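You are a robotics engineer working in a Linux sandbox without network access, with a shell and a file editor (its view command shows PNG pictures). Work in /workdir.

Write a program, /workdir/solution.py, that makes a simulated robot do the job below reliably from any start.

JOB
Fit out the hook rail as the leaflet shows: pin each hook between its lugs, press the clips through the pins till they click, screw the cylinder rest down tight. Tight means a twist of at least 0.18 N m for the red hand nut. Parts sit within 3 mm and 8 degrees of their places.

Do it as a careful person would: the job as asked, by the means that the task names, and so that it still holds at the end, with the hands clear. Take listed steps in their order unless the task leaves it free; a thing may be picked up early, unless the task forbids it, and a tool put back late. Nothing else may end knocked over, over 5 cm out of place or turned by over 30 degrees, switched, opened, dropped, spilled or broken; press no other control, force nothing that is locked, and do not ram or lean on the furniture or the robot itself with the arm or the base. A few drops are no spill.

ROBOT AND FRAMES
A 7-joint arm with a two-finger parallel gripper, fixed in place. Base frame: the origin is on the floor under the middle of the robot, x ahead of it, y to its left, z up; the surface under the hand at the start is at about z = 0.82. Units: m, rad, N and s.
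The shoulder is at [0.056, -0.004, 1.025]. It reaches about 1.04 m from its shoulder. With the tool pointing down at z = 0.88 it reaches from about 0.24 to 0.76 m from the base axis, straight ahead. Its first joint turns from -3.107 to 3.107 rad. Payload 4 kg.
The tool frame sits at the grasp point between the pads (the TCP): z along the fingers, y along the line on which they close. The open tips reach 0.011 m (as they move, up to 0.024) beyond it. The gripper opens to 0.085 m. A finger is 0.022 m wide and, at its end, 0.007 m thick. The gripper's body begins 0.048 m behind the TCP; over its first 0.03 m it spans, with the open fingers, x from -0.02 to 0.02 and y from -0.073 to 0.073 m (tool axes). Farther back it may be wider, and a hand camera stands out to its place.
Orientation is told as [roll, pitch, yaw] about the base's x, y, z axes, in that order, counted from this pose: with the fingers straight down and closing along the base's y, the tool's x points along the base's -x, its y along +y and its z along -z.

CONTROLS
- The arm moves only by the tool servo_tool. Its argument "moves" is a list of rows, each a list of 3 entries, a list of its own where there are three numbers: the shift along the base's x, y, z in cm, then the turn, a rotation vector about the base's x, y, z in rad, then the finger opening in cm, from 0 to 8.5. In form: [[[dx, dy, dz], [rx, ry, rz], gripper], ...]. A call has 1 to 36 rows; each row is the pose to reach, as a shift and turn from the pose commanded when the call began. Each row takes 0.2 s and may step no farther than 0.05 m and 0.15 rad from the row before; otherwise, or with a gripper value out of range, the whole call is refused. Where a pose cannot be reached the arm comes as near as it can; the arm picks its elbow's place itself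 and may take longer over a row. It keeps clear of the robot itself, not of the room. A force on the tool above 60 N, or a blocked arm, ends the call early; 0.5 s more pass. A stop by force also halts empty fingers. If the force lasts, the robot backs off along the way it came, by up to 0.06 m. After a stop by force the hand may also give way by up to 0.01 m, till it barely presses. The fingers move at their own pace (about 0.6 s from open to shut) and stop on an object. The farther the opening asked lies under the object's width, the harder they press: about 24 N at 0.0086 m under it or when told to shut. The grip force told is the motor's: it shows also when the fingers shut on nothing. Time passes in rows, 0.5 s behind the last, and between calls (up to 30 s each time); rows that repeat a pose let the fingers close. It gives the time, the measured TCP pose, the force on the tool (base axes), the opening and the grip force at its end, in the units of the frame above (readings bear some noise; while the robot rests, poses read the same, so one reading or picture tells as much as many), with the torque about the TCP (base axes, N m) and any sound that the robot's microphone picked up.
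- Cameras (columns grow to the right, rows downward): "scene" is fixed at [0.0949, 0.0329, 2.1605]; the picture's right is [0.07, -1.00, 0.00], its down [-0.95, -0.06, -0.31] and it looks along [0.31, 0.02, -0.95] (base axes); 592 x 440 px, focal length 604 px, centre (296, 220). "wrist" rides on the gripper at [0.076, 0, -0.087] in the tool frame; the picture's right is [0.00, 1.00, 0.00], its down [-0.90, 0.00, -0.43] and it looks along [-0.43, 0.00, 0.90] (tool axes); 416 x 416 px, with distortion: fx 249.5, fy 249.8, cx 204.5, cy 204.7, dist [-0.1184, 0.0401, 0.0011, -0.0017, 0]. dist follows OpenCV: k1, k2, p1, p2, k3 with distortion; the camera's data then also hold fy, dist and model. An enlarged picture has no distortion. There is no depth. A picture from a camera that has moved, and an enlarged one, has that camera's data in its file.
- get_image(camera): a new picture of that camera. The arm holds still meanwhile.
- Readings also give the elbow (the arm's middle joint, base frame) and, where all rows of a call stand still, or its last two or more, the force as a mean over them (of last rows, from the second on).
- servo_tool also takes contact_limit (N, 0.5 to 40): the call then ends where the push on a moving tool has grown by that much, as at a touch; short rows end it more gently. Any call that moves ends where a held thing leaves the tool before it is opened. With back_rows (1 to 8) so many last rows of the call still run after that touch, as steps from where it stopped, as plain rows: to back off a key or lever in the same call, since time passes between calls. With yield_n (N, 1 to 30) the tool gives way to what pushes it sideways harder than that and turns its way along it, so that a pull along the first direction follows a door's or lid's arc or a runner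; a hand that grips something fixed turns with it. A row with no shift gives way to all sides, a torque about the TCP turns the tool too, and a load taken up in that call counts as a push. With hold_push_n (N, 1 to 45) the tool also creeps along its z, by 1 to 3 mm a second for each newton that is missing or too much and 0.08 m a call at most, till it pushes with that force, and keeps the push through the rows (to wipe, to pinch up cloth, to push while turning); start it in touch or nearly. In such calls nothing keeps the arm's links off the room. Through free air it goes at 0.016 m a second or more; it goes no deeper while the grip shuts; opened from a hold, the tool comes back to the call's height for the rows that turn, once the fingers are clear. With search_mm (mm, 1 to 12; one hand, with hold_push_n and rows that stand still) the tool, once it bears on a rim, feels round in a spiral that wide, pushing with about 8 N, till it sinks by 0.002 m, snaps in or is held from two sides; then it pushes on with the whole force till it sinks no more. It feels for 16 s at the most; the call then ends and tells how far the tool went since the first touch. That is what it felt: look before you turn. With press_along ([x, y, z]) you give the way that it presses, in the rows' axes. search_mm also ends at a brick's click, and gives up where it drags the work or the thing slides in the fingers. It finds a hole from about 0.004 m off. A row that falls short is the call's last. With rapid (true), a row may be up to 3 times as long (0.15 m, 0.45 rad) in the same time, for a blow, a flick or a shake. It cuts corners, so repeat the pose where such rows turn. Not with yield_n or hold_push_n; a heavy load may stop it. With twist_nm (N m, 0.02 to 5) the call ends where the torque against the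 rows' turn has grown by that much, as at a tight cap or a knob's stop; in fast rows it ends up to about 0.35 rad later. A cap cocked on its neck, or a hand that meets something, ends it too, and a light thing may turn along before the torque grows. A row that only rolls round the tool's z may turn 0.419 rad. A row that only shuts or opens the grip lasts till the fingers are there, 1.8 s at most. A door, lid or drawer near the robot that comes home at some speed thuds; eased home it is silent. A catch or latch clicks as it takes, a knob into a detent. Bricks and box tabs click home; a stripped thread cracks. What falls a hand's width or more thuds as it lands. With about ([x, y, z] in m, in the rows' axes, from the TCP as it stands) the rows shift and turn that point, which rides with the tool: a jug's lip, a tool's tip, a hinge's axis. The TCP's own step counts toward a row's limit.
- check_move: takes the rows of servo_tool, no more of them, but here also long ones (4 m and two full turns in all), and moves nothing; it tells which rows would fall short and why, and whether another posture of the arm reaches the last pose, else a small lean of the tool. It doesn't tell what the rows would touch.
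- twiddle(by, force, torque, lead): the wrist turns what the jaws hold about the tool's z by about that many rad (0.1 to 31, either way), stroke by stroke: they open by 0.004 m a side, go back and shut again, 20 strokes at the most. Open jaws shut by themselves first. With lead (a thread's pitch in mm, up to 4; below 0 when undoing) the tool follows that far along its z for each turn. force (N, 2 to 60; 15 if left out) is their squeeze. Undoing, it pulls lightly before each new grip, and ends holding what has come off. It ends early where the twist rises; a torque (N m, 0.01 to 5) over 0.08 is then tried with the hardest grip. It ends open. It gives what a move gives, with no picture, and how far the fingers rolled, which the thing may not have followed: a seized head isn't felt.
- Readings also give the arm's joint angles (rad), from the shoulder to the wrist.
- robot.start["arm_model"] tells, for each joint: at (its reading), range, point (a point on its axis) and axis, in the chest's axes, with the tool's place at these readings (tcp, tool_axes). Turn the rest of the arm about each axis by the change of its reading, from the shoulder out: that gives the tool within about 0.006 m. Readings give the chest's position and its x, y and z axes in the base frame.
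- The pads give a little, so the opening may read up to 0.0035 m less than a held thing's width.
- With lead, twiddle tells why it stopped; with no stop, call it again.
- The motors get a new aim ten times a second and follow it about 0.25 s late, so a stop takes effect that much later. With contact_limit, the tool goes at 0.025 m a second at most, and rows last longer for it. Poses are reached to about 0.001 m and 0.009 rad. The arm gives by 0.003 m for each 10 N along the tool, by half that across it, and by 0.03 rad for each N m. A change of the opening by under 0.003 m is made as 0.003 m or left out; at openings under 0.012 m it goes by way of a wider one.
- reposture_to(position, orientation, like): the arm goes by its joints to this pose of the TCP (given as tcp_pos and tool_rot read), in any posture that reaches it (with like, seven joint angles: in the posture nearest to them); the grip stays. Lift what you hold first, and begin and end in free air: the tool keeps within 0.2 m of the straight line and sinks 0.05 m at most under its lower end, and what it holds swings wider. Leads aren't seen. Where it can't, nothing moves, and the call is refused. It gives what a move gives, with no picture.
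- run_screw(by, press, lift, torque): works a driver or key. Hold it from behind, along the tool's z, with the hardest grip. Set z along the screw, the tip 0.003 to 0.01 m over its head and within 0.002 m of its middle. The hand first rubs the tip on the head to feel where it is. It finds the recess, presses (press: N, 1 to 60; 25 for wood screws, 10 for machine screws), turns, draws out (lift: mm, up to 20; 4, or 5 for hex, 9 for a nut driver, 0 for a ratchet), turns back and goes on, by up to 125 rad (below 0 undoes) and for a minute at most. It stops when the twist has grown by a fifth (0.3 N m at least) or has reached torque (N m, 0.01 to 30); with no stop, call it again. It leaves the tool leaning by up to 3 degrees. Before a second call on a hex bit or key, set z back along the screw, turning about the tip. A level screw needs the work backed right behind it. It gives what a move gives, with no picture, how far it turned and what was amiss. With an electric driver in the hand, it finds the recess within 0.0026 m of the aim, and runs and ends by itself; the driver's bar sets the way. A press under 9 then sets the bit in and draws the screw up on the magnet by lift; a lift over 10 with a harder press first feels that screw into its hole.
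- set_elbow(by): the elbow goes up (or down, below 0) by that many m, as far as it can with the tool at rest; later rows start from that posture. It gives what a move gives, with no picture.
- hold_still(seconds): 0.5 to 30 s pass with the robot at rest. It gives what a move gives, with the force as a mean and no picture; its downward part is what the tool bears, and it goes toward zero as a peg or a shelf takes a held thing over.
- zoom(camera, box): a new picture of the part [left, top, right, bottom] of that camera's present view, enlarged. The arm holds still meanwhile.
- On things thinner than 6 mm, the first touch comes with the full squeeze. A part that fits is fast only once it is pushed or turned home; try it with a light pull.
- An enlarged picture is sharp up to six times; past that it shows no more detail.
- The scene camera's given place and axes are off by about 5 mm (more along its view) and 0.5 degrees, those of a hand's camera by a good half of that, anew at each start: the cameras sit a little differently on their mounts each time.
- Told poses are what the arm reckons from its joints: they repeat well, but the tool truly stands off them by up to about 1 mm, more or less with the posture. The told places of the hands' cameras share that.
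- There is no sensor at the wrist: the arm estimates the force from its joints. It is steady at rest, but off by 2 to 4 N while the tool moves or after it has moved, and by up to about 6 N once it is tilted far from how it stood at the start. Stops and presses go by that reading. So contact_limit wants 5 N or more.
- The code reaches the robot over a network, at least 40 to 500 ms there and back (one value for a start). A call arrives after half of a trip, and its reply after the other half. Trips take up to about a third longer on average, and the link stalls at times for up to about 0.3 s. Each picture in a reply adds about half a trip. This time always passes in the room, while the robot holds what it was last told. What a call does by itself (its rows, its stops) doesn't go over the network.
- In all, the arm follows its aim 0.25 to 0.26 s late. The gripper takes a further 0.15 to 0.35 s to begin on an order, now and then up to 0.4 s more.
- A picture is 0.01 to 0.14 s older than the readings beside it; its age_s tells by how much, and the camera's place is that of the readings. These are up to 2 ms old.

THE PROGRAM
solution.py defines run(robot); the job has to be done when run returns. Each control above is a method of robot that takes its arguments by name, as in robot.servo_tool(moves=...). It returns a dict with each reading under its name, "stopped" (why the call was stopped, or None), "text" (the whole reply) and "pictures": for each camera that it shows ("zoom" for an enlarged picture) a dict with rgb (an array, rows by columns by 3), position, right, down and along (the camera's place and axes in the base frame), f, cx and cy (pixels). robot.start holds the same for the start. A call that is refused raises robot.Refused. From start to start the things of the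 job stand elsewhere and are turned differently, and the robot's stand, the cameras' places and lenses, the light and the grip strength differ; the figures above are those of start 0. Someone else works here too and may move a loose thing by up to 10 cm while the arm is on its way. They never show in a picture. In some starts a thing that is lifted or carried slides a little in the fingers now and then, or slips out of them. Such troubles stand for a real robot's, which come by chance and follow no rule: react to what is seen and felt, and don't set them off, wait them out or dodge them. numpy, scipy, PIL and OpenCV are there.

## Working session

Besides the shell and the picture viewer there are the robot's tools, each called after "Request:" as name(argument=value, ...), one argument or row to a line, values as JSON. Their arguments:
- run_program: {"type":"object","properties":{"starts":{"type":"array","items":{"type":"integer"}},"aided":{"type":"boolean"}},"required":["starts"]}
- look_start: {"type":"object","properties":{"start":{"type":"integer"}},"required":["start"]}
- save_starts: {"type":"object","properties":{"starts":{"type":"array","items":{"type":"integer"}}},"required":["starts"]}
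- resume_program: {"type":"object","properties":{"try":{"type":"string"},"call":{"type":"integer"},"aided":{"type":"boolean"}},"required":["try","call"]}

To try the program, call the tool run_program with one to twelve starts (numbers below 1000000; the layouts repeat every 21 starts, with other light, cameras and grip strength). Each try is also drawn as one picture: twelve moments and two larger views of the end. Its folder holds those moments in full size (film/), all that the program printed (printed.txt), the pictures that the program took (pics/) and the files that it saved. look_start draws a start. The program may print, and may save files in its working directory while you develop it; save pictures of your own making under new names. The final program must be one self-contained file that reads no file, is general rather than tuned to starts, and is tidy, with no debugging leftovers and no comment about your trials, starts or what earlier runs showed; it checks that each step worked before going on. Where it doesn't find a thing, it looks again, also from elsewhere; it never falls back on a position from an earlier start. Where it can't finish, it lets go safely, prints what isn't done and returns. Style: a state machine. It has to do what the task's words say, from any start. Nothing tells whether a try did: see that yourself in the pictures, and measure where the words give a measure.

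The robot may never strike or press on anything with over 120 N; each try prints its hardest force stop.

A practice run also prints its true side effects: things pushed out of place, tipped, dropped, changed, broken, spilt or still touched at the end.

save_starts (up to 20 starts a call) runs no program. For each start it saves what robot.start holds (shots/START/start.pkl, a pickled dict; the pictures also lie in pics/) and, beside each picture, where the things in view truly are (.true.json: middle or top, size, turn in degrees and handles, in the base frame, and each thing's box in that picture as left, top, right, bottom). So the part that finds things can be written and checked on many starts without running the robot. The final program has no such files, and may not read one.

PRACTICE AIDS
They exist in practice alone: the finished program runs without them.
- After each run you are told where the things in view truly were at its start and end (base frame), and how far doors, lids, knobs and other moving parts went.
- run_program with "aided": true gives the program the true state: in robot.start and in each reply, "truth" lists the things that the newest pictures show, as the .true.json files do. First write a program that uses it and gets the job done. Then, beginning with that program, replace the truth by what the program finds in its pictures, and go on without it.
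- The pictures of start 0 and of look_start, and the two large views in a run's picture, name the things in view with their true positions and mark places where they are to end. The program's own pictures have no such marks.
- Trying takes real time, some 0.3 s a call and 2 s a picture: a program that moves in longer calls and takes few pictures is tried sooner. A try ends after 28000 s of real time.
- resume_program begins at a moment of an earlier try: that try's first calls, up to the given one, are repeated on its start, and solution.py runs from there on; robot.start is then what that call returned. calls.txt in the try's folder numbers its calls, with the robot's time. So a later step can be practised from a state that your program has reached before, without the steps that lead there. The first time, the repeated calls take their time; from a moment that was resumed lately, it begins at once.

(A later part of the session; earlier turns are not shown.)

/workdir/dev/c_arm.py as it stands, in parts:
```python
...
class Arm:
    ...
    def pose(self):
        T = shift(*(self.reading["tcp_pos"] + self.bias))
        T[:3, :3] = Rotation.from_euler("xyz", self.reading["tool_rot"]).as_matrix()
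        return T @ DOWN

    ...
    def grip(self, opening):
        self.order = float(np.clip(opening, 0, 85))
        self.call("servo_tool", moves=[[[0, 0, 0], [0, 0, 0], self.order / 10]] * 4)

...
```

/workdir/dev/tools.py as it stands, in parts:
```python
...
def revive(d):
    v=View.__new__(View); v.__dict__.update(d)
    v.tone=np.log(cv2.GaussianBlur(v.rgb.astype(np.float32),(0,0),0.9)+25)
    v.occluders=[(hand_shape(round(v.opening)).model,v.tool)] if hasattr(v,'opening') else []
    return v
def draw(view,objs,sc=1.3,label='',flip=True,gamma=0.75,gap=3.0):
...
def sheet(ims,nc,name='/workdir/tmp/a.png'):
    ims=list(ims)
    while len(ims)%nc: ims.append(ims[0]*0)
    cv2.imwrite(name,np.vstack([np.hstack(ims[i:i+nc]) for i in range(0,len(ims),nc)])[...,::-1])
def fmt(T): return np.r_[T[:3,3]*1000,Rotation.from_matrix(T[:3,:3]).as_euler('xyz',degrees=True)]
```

View /workdir/tmp/a.png

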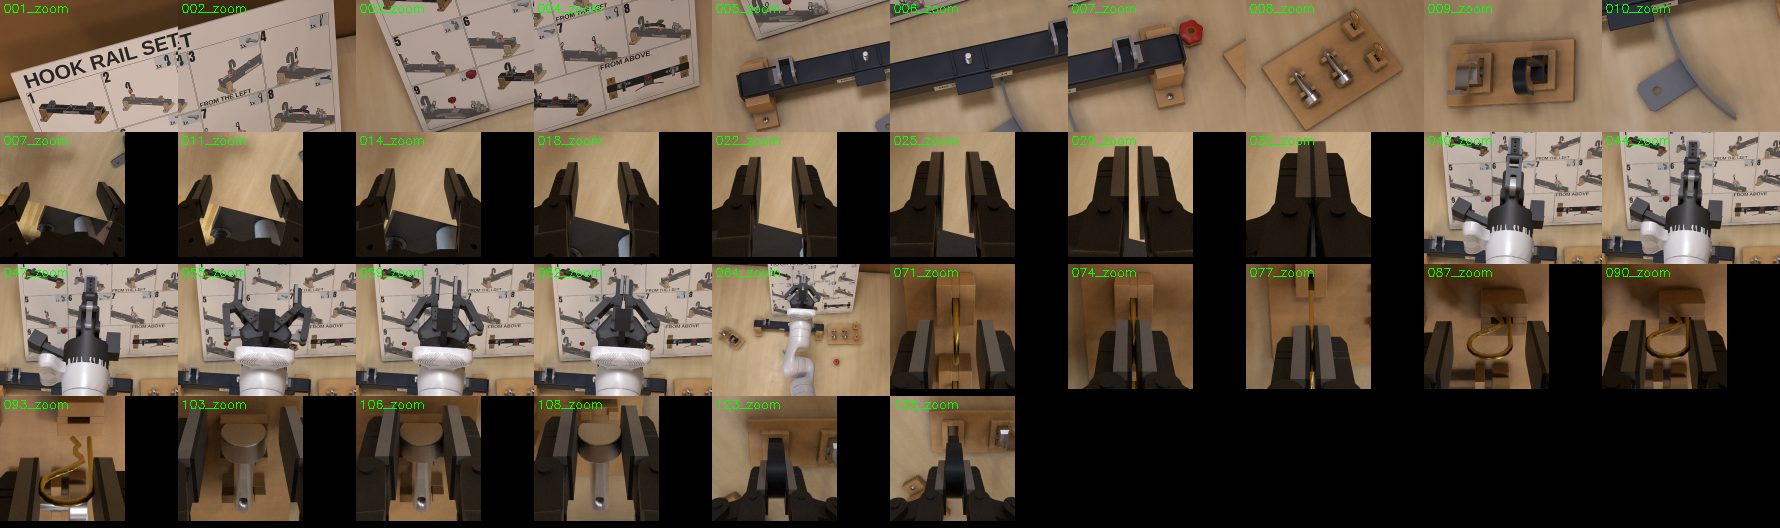

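```bash
cd /workdir; cat > solution.py <<'E'
import numpy as np
def run(robot):
    r=robot.start; p0=np.array(r['tcp_pos'])
    def rep(tag,r):
        ex={q:r[q] for q in r if q not in ('arm_model','t','tcp_pos','tool_rot','force','torque','opening','finger_force','joint angles','elbow','chest position','chest axes','text','pictures','stopped','truth','mean force') and 'allow' not in q}
        z=robot.zoom(camera='wrist',box=[120,195,280,355]); c=[t for t in z['truth'] if 'pin' in t['name'] and t['centre'][2]>.88]
        print(tag,np.round((r['tcp_pos']-p0)*1000,2),np.round(r['force'],1),r['opening'],r['stopped'],ex,[(x['centre'],x.get('tilt')) for x in c])
    rep('start',r)
    for k in range(7):
        r=robot.servo_tool(moves=[[[0,-0.1,0],[0,0,0],0]]+[[[0,-0.2,0],[0,0,0],0]]*4); rep(k,r)
        if abs(r['force'][1])>18: break
    r=robot.servo_tool(moves=[[[0,0,0],[0,0,0],3.3]]*4); rep('open',r)
E
```

```text
(no output)
```

Request:
resume_program(
  try="runs/015_start0",
  call=115,
  aided=true,
)

```text
start 0: the program ran to its end; ended at 285 s after 17 calls; force stops 0; side effects: none; picture: runs/019_start0/film.png
truly, at the start (base frame, m): cylinder hook middle [0.533, 0.349, 0.873], turned -122.0 degrees; clevis pin middle [0.609, -0.145, 0.845], turned 5.0 degrees; hose hook middle [0.569, 0.404, 0.865], turned -122.0 degrees; clevis pin middle [0.614, -0.2, 0.845], turned 5.0 degrees; cylinder rest middle [0.454, 0.074, 0.828], turned 58.0 degrees; hitch clip middle [0.605, -0.256, 0.852], turned -85.0 degrees; hitch clip middle [0.661, -0.251, 0.852], turned -85.0 degrees; red hand nut middle [0.466, -0.159, 0.83], turned -23.0 degrees; pin block middle [0.618, -0.199, 0.832], turned -85.0 degrees; leaflet middle [0.816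, -0.02, 0.953], turned -84.0 degrees
truly, at the end (base frame, m): cylinder hook middle [0.616, 0.189, 0.931], turned -90.0 degrees; clevis pin middle [0.625, 0.186, 0.901], turned -90.0 degrees; hose hook middle [0.569, 0.404, 0.865], turned -122.0 degrees; clevis pin middle [0.614, -0.2, 0.845], turned 5.0 degrees; cylinder rest middle [0.454, 0.074, 0.828], turned 58.0 degrees; red hand nut middle [0.466, -0.159, 0.83], turned -23.0 degrees; hook block middle [0.558, 0.372, 0.829], turned -122.0 degrees; leaflet middle [0.816, -0.02, 0.953], turned -84.0 degrees; pin block middle [0.618, -0.199, 0.832], turned -85.0 degrees
start [0. 0. 0.] [ 0.   3.1 -1.2] 0.0216 None {} [([0.624, 0.186, 0.902], 1)]
0 [-0.1  0.   0.1] [ 0.4  5.2 -2. ] 0.0216 None {} [([0.624, 0.186, 0.902], 1)]
1 [-0.1 -0.1  0.2] [ 0.9  7.5 -2.6] 0.0216 None {} [([0.624, 0.186, 0.902], 1)]
2 [-0.2 -0.3  0.1] [ 1.5  9.8 -3.3] 0.0216 None {} [([0.624, 0.186, 0.902], 0)]
3 [-0.2 -0.4  0.2] [ 2.2 12.4 -3.6] 0.0216 None {} [([0.624, 0.185, 0.902], 0)]
4 [-0.1 -0.6  0. ] [ 2.9 14.7 -3.9] 0.0216 None {} [([0.624, 0.185, 0.902], 0)]
5 [-0.1 -0.6  0. ] [ 3.2 15.9 -4.1] 0.022 None {} [([0.624, 0.185, 0.902], 0)]
6 [ 0.  -0.9  0. ] [ 3.3 18.2 -4.4] 0.0216 None {} [([0.624, 0.185, 0.902], 0)]
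open [ 0.1 -1.   0.1] [-0.4  0.  -0.1] 0.0328 None {} [([0.625, 0.186, 0.901], 3)]
```

```bash
cd /workdir; python3 - <<'E'
import json,glob,numpy as np
for f in sorted(glob.glob('runs/005_start0/pics/*zoom.json')):
    j=json.load(open(f)); 
    if j['along'][0]>0.45: print(f[-13:],np.round(j['position'],2),np.round(j['along'],2),round(j['f']))
E
```

```text
011_zoom.json [0.53 0.21 1.04] [ 0.49  0.   -0.87] 1368
012_zoom.json [0.53 0.21 1.04] [ 0.49  0.   -0.87] 570
017_zoom.json [0.45 0.21 0.95] [ 0.9  -0.   -0.44] 1372
018_zoom.json [0.45 0.21 0.95] [ 0.9  -0.   -0.43] 572
047_zoom.json [0.53 0.09 1.03] [ 0.49  0.   -0.87] 1172
052_zoom.json [0.45 0.09 0.94] [ 0.9  -0.   -0.43] 1167
073_zoom.json [ 0.53 -0.04  1.04] [ 0.49 -0.   -0.87] 1372
074_zoom.json [ 0.53 -0.04  1.04] [ 0.49 -0.   -0.87] 572
079_zoom.json [ 0.45 -0.04  0.95] [ 0.9   0.   -0.44] 1370
080_zoom.json [ 0.45 -0.04  0.95] [ 0.9   0.   -0.43] 572
103_zoom.json [ 0.48 -0.16  0.99] [ 0.56  0.05 -0.83] 1168
104_zoom.json [ 0.48 -0.16  1.  ] [ 0.56  0.05 -0.83] 350
108_zoom.json [ 0.42 -0.16  0.91] [ 0.9   0.08 -0.44] 1168
109_zoom.json [ 0.42 -0.16  0.91] [ 0.9   0.08 -0.44] 349
121_zoom.json [ 0.49 -0.28  0.93] [ 0.55  0.66 -0.51] 1167
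122_zoom.json [ 0.49 -0.28  0.93] [ 0.55  0.66 -0.51] 350
126_zoom.json [ 0.46 -0.27  1.  ] [ 0.63  0.06 -0.77] 1462
131_zoom.json [ 0.41 -0.27  0.91] [ 0.93  0.08 -0.35] 1460
135_zoom.json [ 0.49 -0.4   0.94] [ 0.55  0.66 -0.51] 1468
153_zoom.json [0.41 0.15 0.94] [ 0.49  0.79 -0.36] 886
154_zoom.json [0.41 0.15 0.94] [ 0.49  0.79 -0.36] 1244
155_zoom.json [0.41 0.15 0.94] [ 0.49  0.79 -0.36] 558
160_zoom.json [0.39 0.44 1.04] [ 0.53 -0.33 -0.78] 888
161_zoom.json [0.39 0.44 1.04] [ 0.53 -0.34 -0.78] 982
162_zoom.json [0.39 0.44 1.04] [ 0.53 -0.34 -0.78] 511
166_zoom.json [0.34 0.47 0.93] [ 0.79 -0.5  -0.35] 889
167_zoom.json [0.34 0.47 0.93] [ 0.79 -0.5  -0.35] 969
168_zoom.json [0.34 0.47 0.93] [ 0.79 -0.5  -0.35] 490
179_zoom.json [0.33 0.3  0.99] [ 0.78  0.21 -0.59] 888
180_zoom.json [0.33 0.3  0.99] [ 0.78  0.21 -0.59] 1148
181_zoom.json [0.33 0.3  0.99] [ 0.78  0.21 -0.59] 544
195_zoom.json [0.33 0.15 1.  ] [ 0.48 -0.3  -0.83] 630
200_zoom.json [0.29 0.18 0.92] [ 0.73 -0.46 -0.51] 629
213_zoom.json [ 0.34 -0.16  0.98] [ 0.56 -0.   -0.83] 1483
218_zoom.json [0.37 0.   0.9 ] [ 0.45 -0.78 -0.43] 1483
```

```bash
cd /workdir; cat > tmp/h.py <<'E'
import numpy as np
def line(robot,r,goal,w,step=0.002,n=3,**k):
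    d=np.array(goal)-r['tcp_pos']; m=max(1,int(np.ceil(np.linalg.norm(d)/step)))
    return robot.servo_tool(moves=[[(d*100*min(i,m)/m).tolist(),[0,0,0],w] for i in range(1,m+n+1)],**k)
def rep(robot,tag,r,box=[120,195,280,355]):
    ex={q:r[q] for q in r if q not in ('arm_model','t','tcp_pos','tool_rot','force','torque','opening','finger_force','joint angles','elbow','chest position','chest axes','text','pictures','stopped','truth','mean force') and 'allow' not in q}
    z=robot.zoom(camera='wrist',box=box); c=[t for t in z['truth'] if ('pin' in t['name'] or 'clip' in t['name']) and t['centre'][2]>.88]
    print(tag,np.round(np.array(r['tcp_pos'])*1000,1),np.round(r['force'],1),r['opening'],r['stopped'],ex,[(x['centre'],x.get('tilt'),x['yaw']) for x in c])
E
cat tmp/h.py - > solution.py <<'E'
def run(robot):
    r=robot.start
    r=line(robot,r,[0.6362,0.1605,0.9318],3.3); rep(robot,'at',r)
    r=robot.servo_tool(moves=[[[0,0,0],[0,0,0],0]]*5); rep(robot,'shut',r)
    for f in (4,8,12,18,25,35):
        r=robot.servo_tool(moves=[[[0,0,0],[0,0,0],0]]*6,hold_push_n=f,press_along=[0,0,-1]); rep(robot,f,r)
    r=robot.servo_tool(moves=[[[0,0,0.2*k],[0,0,0],0] for k in range(1,14)]+[[[0,0,2.6],[0,0,0],0]]*3); rep(robot,'up',r)
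    r=robot.servo_tool(moves=[[[0,0,0.2*k],[0,0,0],0] for k in range(1,5)]+[[[0,0,.8],[0,0,0],0]]*3); rep(robot,'up',r)
E
```

```text
(no output)
```

Request:
resume_program(
  try="runs/015_start0",
  call=160,
  aided=true,
)

```text
start 0: the program ran to its end; ended at 393 s after 20 calls; force stops 0; side effects: hr clip0 is still touched; picture: runs/020_start0/film.png
truly, at the start (base frame, m): cylinder hook middle [0.533, 0.349, 0.873], turned -122.0 degrees; clevis pin middle [0.609, -0.145, 0.845], turned 5.0 degrees; hose hook middle [0.569, 0.404, 0.865], turned -122.0 degrees; clevis pin middle [0.614, -0.2, 0.845], turned 5.0 degrees; cylinder rest middle [0.454, 0.074, 0.828], turned 58.0 degrees; hitch clip middle [0.605, -0.256, 0.852], turned -85.0 degrees; hitch clip middle [0.661, -0.251, 0.852], turned -85.0 degrees; red hand nut middle [0.466, -0.159, 0.83], turned -23.0 degrees; pin block middle [0.618, -0.199, 0.832], turned -85.0 degrees; leaflet middle [0.816, -0.02, 0.953], turned -84.0 degrees
truly, at the end (base frame, m): cylinder hook middle [0.616, 0.189, 0.931], turned -90.0 degrees; clevis pin middle [0.625, 0.186, 0.901], turned -87.0 degrees; hose hook middle [0.569, 0.404, 0.865], turned -122.0 degrees; clevis pin middle [0.614, -0.2, 0.845], turned 5.0 degrees; cylinder rest middle [0.454, 0.074, 0.828], turned 58.0 degrees; hitch clip middle [0.636, 0.171, 0.918], turned -90.0 degrees; red hand nut middle [0.466, -0.159, 0.83], turned -23.0 degrees; hook block middle [0.558, 0.372, 0.829], turned -122.0 degrees; leaflet middle [0.816, -0.02, 0.953], turned -84.0 degrees; pin block middle [0.618, -0.199, 0.832], turned -85.0 degrees
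at [636.4 161.1 931.8] [-0.2 -0.1 -0.6] 0.0331 None {} [([0.625, 0.186, 0.901], 3, -90.0), ([0.636, 0.171, 0.911], 9, -91.0)]
shut [636.4 161.5 932.2] [ 0.4 -0.5 -0.6] 0.0212 None {} [([0.625, 0.186, 0.901], 2, -90.0), ([0.635, 0.171, 0.912], 2, -90.0)]
4 [636.8 161.5 931.6] [-0.3 -0.6  4.5] 0.0212 None {} [([0.625, 0.186, 0.901], 4, -89.0), ([0.636, 0.171, 0.911], 2, -90.0)]
8 [636.7 161.6 931.1] [-1.  -0.6  7.6] 0.0212 None {} [([0.625, 0.186, 0.901], 5, -89.0), ([0.636, 0.171, 0.911], 2, -90.0)]
12 [636.8 161.5 930.7] [-1.2 -0.1 11.6] 0.0212 None {} [([0.625, 0.186, 0.901], 6, -89.0), ([0.636, 0.171, 0.91], 2, -90.0)]
18 [636.4 161.4 925.7] [-5.1 -1.4 15.4] 0.0212 None {'heard': 'snap'} [([0.625, 0.186, 0.901], 5, -88.0), ([0.636, 0.171, 0.91], 4, -90.0)]
25 [636.1 161.3 924.8] [-7.1 -2.2 26. ] 0.0208 None {} [([0.625, 0.186, 0.901], 5, -88.0), ([0.636, 0.171, 0.91], 4, -90.0)]
35 [636.1 161.3 924.4] [-9.6 -1.8 35.8] 0.0208 None {} [([0.625, 0.186, 0.901], 5, -88.0), ([0.636, 0.171, 0.91], 4, -90.0)]
up [635.6 161.2 925.1] [-0.6  1.6 -0.2] 0.0208 None {} [([0.625, 0.186, 0.901], 3, -88.0), ([0.635, 0.171, 0.91], 3, -90.0)]
up [636.6 160.9 932.6] [-1.4  0.4 -1.8] 0.0208 None {'heard': 'pop'} [([0.625, 0.186, 0.901], 0, -87.0), ([0.636, 0.171, 0.918], 2, -90.0)]
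```

```bash
cd /workdir
cat tmp/h.py - > solution.py <<'E'
def run(robot):
    r=robot.start
    r=line(robot,r,[0.6362,0.1605,0.9318],3.3)
    for w in (1.5,1.0,0.5,0.2,0):
        r=robot.servo_tool(moves=[[[0,0,0],[0,0,0],w]]*5); print(w,r['finger_force'],r['opening'])
    for k in range(12):
        r=robot.servo_tool(moves=[[[0,0,-0.1],[0,0,0],0]]+[[[0,0,-0.2 if k<4 else -0.12],[0,0,0],0]]*3); print(k,round(r['tcp_pos'][2]*1000,1),r['force'],r.get('heard'))
    rep(robot,'end',r)
E
```

```text
(no output)
```

Request:
resume_program(
  try="runs/015_start0",
  call=160,
  aided=true,
)

```text
start 0: the program ran to its end; ended at 397 s after 19 calls; force stops 0; side effects: hr clip0 is still touched; picture: runs/021_start0/film.png
truly, at the start (base frame, m): cylinder hook middle [0.533, 0.349, 0.873], turned -122.0 degrees; clevis pin middle [0.609, -0.145, 0.845], turned 5.0 degrees; hose hook middle [0.569, 0.404, 0.865], turned -122.0 degrees; clevis pin middle [0.614, -0.2, 0.845], turned 5.0 degrees; cylinder rest middle [0.454, 0.074, 0.828], turned 58.0 degrees; hitch clip middle [0.605, -0.256, 0.852], turned -85.0 degrees; hitch clip middle [0.661, -0.251, 0.852], turned -85.0 degrees; red hand nut middle [0.466, -0.159, 0.83], turned -23.0 degrees; pin block middle [0.618, -0.199, 0.832], turned -85.0 degrees; leaflet middle [0.816, -0.02, 0.953], turned -84.0 degrees
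truly, at the end (base frame, m): cylinder hook middle [0.616, 0.189, 0.931], turned -90.0 degrees; clevis pin middle [0.625, 0.186, 0.901], turned -88.0 degrees; hose hook middle [0.569, 0.404, 0.865], turned -122.0 degrees; clevis pin middle [0.614, -0.2, 0.845], turned 5.0 degrees; cylinder rest middle [0.454, 0.074, 0.828], turned 58.0 degrees; hitch clip middle [0.636, 0.171, 0.91], turned -89.0 degrees; red hand nut middle [0.466, -0.159, 0.83], turned -23.0 degrees; hook block middle [0.558, 0.372, 0.829], turned -122.0 degrees; leaflet middle [0.816, -0.02, 0.953], turned -84.0 degrees; pin block middle [0.618, -0.199, 0.832], turned -85.0 degrees
1.5 18.8 0.0212
1.0 23.6 0.0212
0.5 23.2 0.0212
0.2 23.7 0.0212
0 23.4 0.0212
0 932.1 [-0.8, -0.5, 2.3] None
1 931.8 [-1.4, -0.5, 5.1] None
2 931.5 [-2.0, -0.8, 7.9] None
3 931.3 [-1.3, -0.9, 9.3] None
4 931.0 [-2.3, -0.3, 10.7] None
5 930.6 [-1.7, -1.0, 11.7] None
6 929.7 [-3.4, -1.5, 12.7] snap
7 929.7 [-4.0, -1.6, 14.1] None
8 928.5 [-4.4, -1.5, 14.6] None
9 927.6 [-4.2, -1.7, 15.0] None
10 926.5 [-4.0, -0.9, 14.7] None
11 925.5 [-4.6, -1.2, 15.2] None
end [636.6 161.2 925.5] [-4.6 -1.2 15.2] 0.0212 None {} [([0.625, 0.186, 0.901], 4, -88.0), ([0.636, 0.171, 0.91], 4, -89.0)]
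```

```bash
cd /workdir; cat tmp/h.py - > solution.py <<'E'
def run(robot):
    r=robot.start
    r=line(robot,r,[0.6372,0.1645,0.9680],3.3)
    r=robot.servo_tool(moves=[[[0,0,0],[0,0,0],1.0]]*5); rep(robot,'w',r)
    r=line(robot,r,[0.6372,0.1645,0.9580],1.0,0.001); rep(robot,'at',r)
    for k in range(11):
        r=robot.servo_tool(moves=[[[0,0,-0.1],[0,0,0],1]]+[[[0,0,-0.2],[0,0,0],1]]*3); 
        if k%3==0 or r.get('heard'): rep(robot,k,r)
        else: print(k,np.round(np.array(r['tcp_pos'])*1000,1),r['force'],r.get('heard'))
        if r.get('heard'): break
E
```

```text
(no output)
```

Request:
resume_program(
  try="runs/015_start0",
  call=160,
  aided=true,
)

```text
start 0: the program ran to its end; ended at 391 s after 20 calls; force stops 0; side effects: hr clip0 is still touched; picture: runs/022_start0/film.png
truly, at the start (base frame, m): cylinder hook middle [0.533, 0.349, 0.873], turned -122.0 degrees; clevis pin middle [0.609, -0.145, 0.845], turned 5.0 degrees; hose hook middle [0.569, 0.404, 0.865], turned -122.0 degrees; clevis pin middle [0.614, -0.2, 0.845], turned 5.0 degrees; cylinder rest middle [0.454, 0.074, 0.828], turned 58.0 degrees; hitch clip middle [0.605, -0.256, 0.852], turned -85.0 degrees; hitch clip middle [0.661, -0.251, 0.852], turned -85.0 degrees; red hand nut middle [0.466, -0.159, 0.83], turned -23.0 degrees; pin block middle [0.618, -0.199, 0.832], turned -85.0 degrees; leaflet middle [0.816, -0.02, 0.953], turned -84.0 degrees
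truly, at the end (base frame, m): cylinder hook middle [0.616, 0.189, 0.932], turned -90.0 degrees; clevis pin middle [0.625, 0.186, 0.902], turned -92.0 degrees; hose hook middle [0.569, 0.404, 0.865], turned -122.0 degrees; clevis pin middle [0.614, -0.2, 0.845], turned 5.0 degrees; cylinder rest middle [0.454, 0.074, 0.828], turned 58.0 degrees; hitch clip middle [0.638, 0.171, 0.907], turned -89.0 degrees; red hand nut middle [0.466, -0.159, 0.83], turned -23.0 degrees; leaflet middle [0.816, -0.02, 0.953], turned -84.0 degrees; hook block middle [0.558, 0.372, 0.829], turned -122.0 degrees; pin block middle [0.618, -0.199, 0.832], turned -85.0 degrees
w [637.6 165.1 968.2] [ 1.  -0.4 -1.9] 0.01 None {} [([0.625, 0.186, 0.901], 3, -90.0), ([0.636, 0.171, 0.911], 9, -91.0)]
at [636.7 165.1 958.1] [-1.1 -0.6 -1.1] 0.01 None {} [([0.625, 0.186, 0.901], 3, -90.0), ([0.636, 0.171, 0.911], 9, -91.0)]
0 [637.4 164.7 956.6] [ 0.1 -1.   1.9] 0.0104 None {} [([0.625, 0.186, 0.901], 6, -91.0), ([0.636, 0.171, 0.91], 10, -90.0)]
1 [637.7 164.3 956.1] [1.1, -0.8, 2.3] None
2 [638.3 164.5 955.1] [1.8, -1.7, 4.9] None
3 [638.4 163.7 954.5] [ 2.8 -1.3  6.6] 0.0108 None {} [([0.625, 0.186, 0.901], 11, -92.0), ([0.637, 0.171, 0.909], 15, -89.0)]
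4 [638.6 163.8 954.2] [3.8, -1.6, 7.9] None
5 [639.6 164.1 953.7] [4.7, -1.6, 10.1] None
6 [640.4 163.8 952.9] [ 6.1 -1.7 12.1] 0.0112 None {} [([0.625, 0.186, 0.901], 14, -92.0), ([0.637, 0.171, 0.908], 20, -89.0)]
7 [641.4 163.5 952.1] [7.1, -2.2, 12.8] None
8 [642.1 163.5 951.2] [8.8, -1.7, 15.3] None
9 [642.9 163.  950.2] [ 9.4 -1.1 15.9] 0.012 None {} [([0.625, 0.186, 0.902], 17, -92.0), ([0.638, 0.171, 0.907], 26, -89.0)]
10 [643.4 162.8 949.8] [10.6, -0.9, 17.4] None
```

```bash
cd /workdir; cat tmp/h.py - > solution.py <<'E'
def run(robot):
    r=robot.start
    r=line(robot,r,[0.6408,0.1645,0.9680],3.3)
    r=robot.servo_tool(moves=[[[0,0,0],[0,0,0],1.2]]*5)
    r=line(robot,r,[0.6408,0.1655,0.9535],1.2,0.001); rep(robot,'at',r)
    r=robot.servo_tool(moves=[[[-0.1*k,0,-0.01*k],[0,0,0],1.2] for k in (1,2,3,4,5,5,5)]); rep(robot,'upright',r)
    for k in range(11):
        r=robot.servo_tool(moves=[[[-0.025,0,-0.1],[0,0,0],1.2]]+[[[-0.05,0,-0.2],[0,0,0],1.2]]*3); 
        if k%2==0 or r.get('heard'): rep(robot,k,r)
        if r.get('heard'): break
E
```

```text
(no output)
```

Request:
resume_program(
  try="runs/015_start0",
  call=160,
  aided=true,
)

```text
start 0: the program ran to its end; ended at 396 s after 23 calls; force stops 0; side effects: hr clip0 is still touched; picture: runs/023_start0/film.png
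truly, at the start (base frame, m): cylinder hook middle [0.533, 0.349, 0.873], turned -122.0 degrees; clevis pin middle [0.609, -0.145, 0.845], turned 5.0 degrees; hose hook middle [0.569, 0.404, 0.865], turned -122.0 degrees; clevis pin middle [0.614, -0.2, 0.845], turned 5.0 degrees; cylinder rest middle [0.454, 0.074, 0.828], turned 58.0 degrees; hitch clip middle [0.605, -0.256, 0.852], turned -85.0 degrees; hitch clip middle [0.661, -0.251, 0.852], turned -85.0 degrees; red hand nut middle [0.466, -0.159, 0.83], turned -23.0 degrees; pin block middle [0.618, -0.199, 0.832], turned -85.0 degrees; leaflet middle [0.816, -0.02, 0.953], turned -84.0 degrees
truly, at the end (base frame, m): cylinder hook middle [0.616, 0.189, 0.931], turned -90.0 degrees; clevis pin middle [0.625, 0.186, 0.901], turned -92.0 degrees; hose hook middle [0.569, 0.404, 0.865], turned -122.0 degrees; clevis pin middle [0.614, -0.2, 0.845], turned 5.0 degrees; cylinder rest middle [0.454, 0.074, 0.828], turned 58.0 degrees; hitch clip middle [0.635, 0.173, 0.909], turned -84.0 degrees; red hand nut middle [0.466, -0.159, 0.83], turned -23.0 degrees; hook block middle [0.558, 0.372, 0.829], turned -122.0 degrees; leaflet middle [0.816, -0.02, 0.953], turned -84.0 degrees; pin block middle [0.618, -0.199, 0.832], turned -85.0 degrees
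at [640.5 164.9 953.5] [-1.4 -1.5  0. ] 0.0123 None {} [([0.625, 0.186, 0.901], 7, -91.0), ([0.636, 0.172, 0.909], 12, -84.0)]
upright [636.6 165.5 955.1] [ 1.4 -1.5  2.6] 0.0123 None {} [([0.625, 0.186, 0.901], 6, -92.0), ([0.635, 0.173, 0.91], 8, -84.0)]
0 [636.2 165.7 954.7] [ 2.9 -1.   4.7] 0.0127 None {} [([0.625, 0.186, 0.901], 6, -92.0), ([0.635, 0.173, 0.91], 8, -84.0)]
2 [637.3 165.3 953.6] [ 5.6 -1.   7.4] 0.0133 None {} [([0.625, 0.186, 0.901], 6, -92.0), ([0.635, 0.173, 0.909], 10, -84.0)]
4 [637.6 164.8 952.9] [ 6.7 -1.9 12.6] 0.0137 None {} [([0.625, 0.186, 0.901], 6, -92.0), ([0.636, 0.173, 0.909], 11, -85.0)]
6 [638.6 165.2 951.4] [ 9.  -2.  14.6] 0.0148 None {} [([0.625, 0.186, 0.901], 6, -93.0), ([0.635, 0.173, 0.909], 11, -84.0)]
8 [638.3 165.  951.4] [ 9.6 -1.2 19.2] 0.0144 None {} [([0.625, 0.186, 0.901], 6, -93.0), ([0.635, 0.173, 0.909], 11, -85.0)]
10 [638.  165.4 951.1] [ 9.4 -1.3 23.7] 0.0148 None {} [([0.625, 0.186, 0.901], 6, -92.0), ([0.635, 0.173, 0.909], 11, -84.0)]
```

```bash
cd /workdir; cat tmp/h.py - > solution.py <<'E'
from scipy.spatial.transform import Rotation as Ro
def run(robot):
    r=robot.start
    r=line(robot,r,[0.6255,0.12,1.0],3.3,0.02)
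    rv=(Ro.from_euler('z',np.pi/2)*Ro.from_euler('xyz',r['tool_rot']).inv()).as_rotvec()
    r=robot.servo_tool(moves=[[[0,0,0],(rv*k/3).tolist(),0] for k in (1,2,3,3,3)]); print(r['tool_rot'])
    for name,xy,z,w in (('rail',(0.6255,0.128),0.886,0),('rail',(0.6255,0.128),0.886,1.6),('nut',(0.466,-0.159),0.84,0),('rest plate',(0.4445,0.0795),0.8239,0),('table',(0.53,0.2),0.82,0),('table',(0.53,0.2),0.82,2.2)):
        r=line(robot,r,[*r['tcp_pos'][:2],1.0],w,0.03); r=line(robot,r,[*xy,1.0],w,0.04); r=line(robot,r,[*xy,z+0.033],w,0.02)
        r=line(robot,r,[*xy,z+0.012],w,0.001,contact_limit=5); r=robot.hold_still(seconds=0.5)
        print(name,w,'reach',round((r['tcp_pos'][2]-z)*1000,1),r['force'],r['opening'])
E
```

```text
(no output)
```

Request:
resume_program(
  try="runs/015_start0",
  call=160,
  aided=true,
)

```text
start 0: the program ran to its end; ended at 439 s after 32 calls; force stops 0; side effects: none; picture: runs/024_start0/film.png
truly, at the start (base frame, m): cylinder hook middle [0.533, 0.349, 0.873], turned -122.0 degrees; clevis pin middle [0.609, -0.145, 0.845], turned 5.0 degrees; hose hook middle [0.569, 0.404, 0.865], turned -122.0 degrees; clevis pin middle [0.614, -0.2, 0.845], turned 5.0 degrees; cylinder rest middle [0.454, 0.074, 0.828], turned 58.0 degrees; hitch clip middle [0.605, -0.256, 0.852], turned -85.0 degrees; hitch clip middle [0.661, -0.251, 0.852], turned -85.0 degrees; red hand nut middle [0.466, -0.159, 0.83], turned -23.0 degrees; pin block middle [0.618, -0.199, 0.832], turned -85.0 degrees; leaflet middle [0.816, -0.02, 0.953], turned -84.0 degrees
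truly, at the end (base frame, m): clevis pin middle [0.625, 0.186, 0.901], turned -90.0 degrees; hose hook middle [0.569, 0.404, 0.865], turned -122.0 degrees; clevis pin middle [0.614, -0.2, 0.845], turned 5.0 degrees; cylinder rest middle [0.454, 0.074, 0.828], turned 58.0 degrees; red hand nut middle [0.464, -0.158, 0.83], turned -23.0 degrees; hook block middle [0.558, 0.372, 0.829], turned -122.0 degrees; leaflet middle [0.816, -0.02, 0.953], turned -84.0 degrees; pin block middle [0.618, -0.199, 0.832], turned -85.0 degrees
[0.005, 0.005, 1.569]
rail 0 reach 24.0 [-0.5, -1.6, -0.6] 0.0
rail 1.6 reach 24.4 [0.7, -1.2, -1.1] 0.016
nut 0 reach 24.0 [0.0, -0.7, 0.6] 0.0
rest plate 0 reach 23.9 [-0.1, -0.4, -0.8] 0.0
table 0 reach 24.1 [-0.1, -0.6, 0.3] 0.0
table 2.2 reach 24.2 [-0.8, -1.8, -1.0] 0.022
```

```bash
cd /workdir
python3 - <<'E'
exec(open('/workdir/dev/tools.py').read())
D=pickle.load(open('runs/015_start0/data.pkl','rb')); V={v['n']:v for v in D['views']}
ims=[]
for n in sorted(V):
    fs=[f for f in D['fits'] if f[0]==[n] and f[1]=='PIN']
    if fs and len(fs)<12 and V[n]['f']<900:
        print(n,[(fmt(f[3])[[0,1,2,5]].round().tolist(),round(f[4],2)) for f in fs])
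        if n in (32,73,74,75,219,220): ims.append(draw(revive(V[n]),[(PIN.model,f[3]) for f in fs],1.2,str(n)))
sheet(ims,3)
E
```

```text
75 [([567.0, 325.0, 827.0, 148.0], 0.31), ([577.0, 340.0, 827.0, 149.0], 0.43)]
79 [([567.0, 325.0, 827.0, 146.0], 0.31)]
81 [([599.0, -202.0, 843.0, 5.0], 0.66), ([627.0, -146.0, 827.0, 167.0], 0.57), ([631.0, -203.0, 827.0, 167.0], 0.5), ([594.0, -147.0, 843.0, 5.0], 0.71)]
101 [([596.0, -147.0, 868.0, 5.0], 0.71), ([597.0, -147.0, 867.0, 5.0], 0.73)]
107 [([626.0, 248.0, 907.0, -90.0], 0.82), ([626.0, 248.0, 907.0, -90.0], 0.82)]
221 [([564.0, 321.0, 827.0, 147.0], 0.43), ([576.0, 339.0, 827.0, 147.0], 0.46), ([604.0, 382.0, 827.0, 149.0], 0.37)]
225 [([565.0, 323.0, 827.0, 147.0], 0.35)]
227 [([599.0, -202.0, 843.0, 5.0], 0.61), ([628.0, -203.0, 827.0, 176.0], 0.51), ([626.0, -150.0, 827.0, -162.0], 0.37)]
243 [([600.0, -202.0, 868.0, 5.0], 0.74), ([601.0, -202.0, 867.0, 5.0], 0.76)]
247 [([626.0, -79.0, 906.0, 90.0], 0.81), ([626.0, -79.0, 906.0, 90.0], 0.81)]
```

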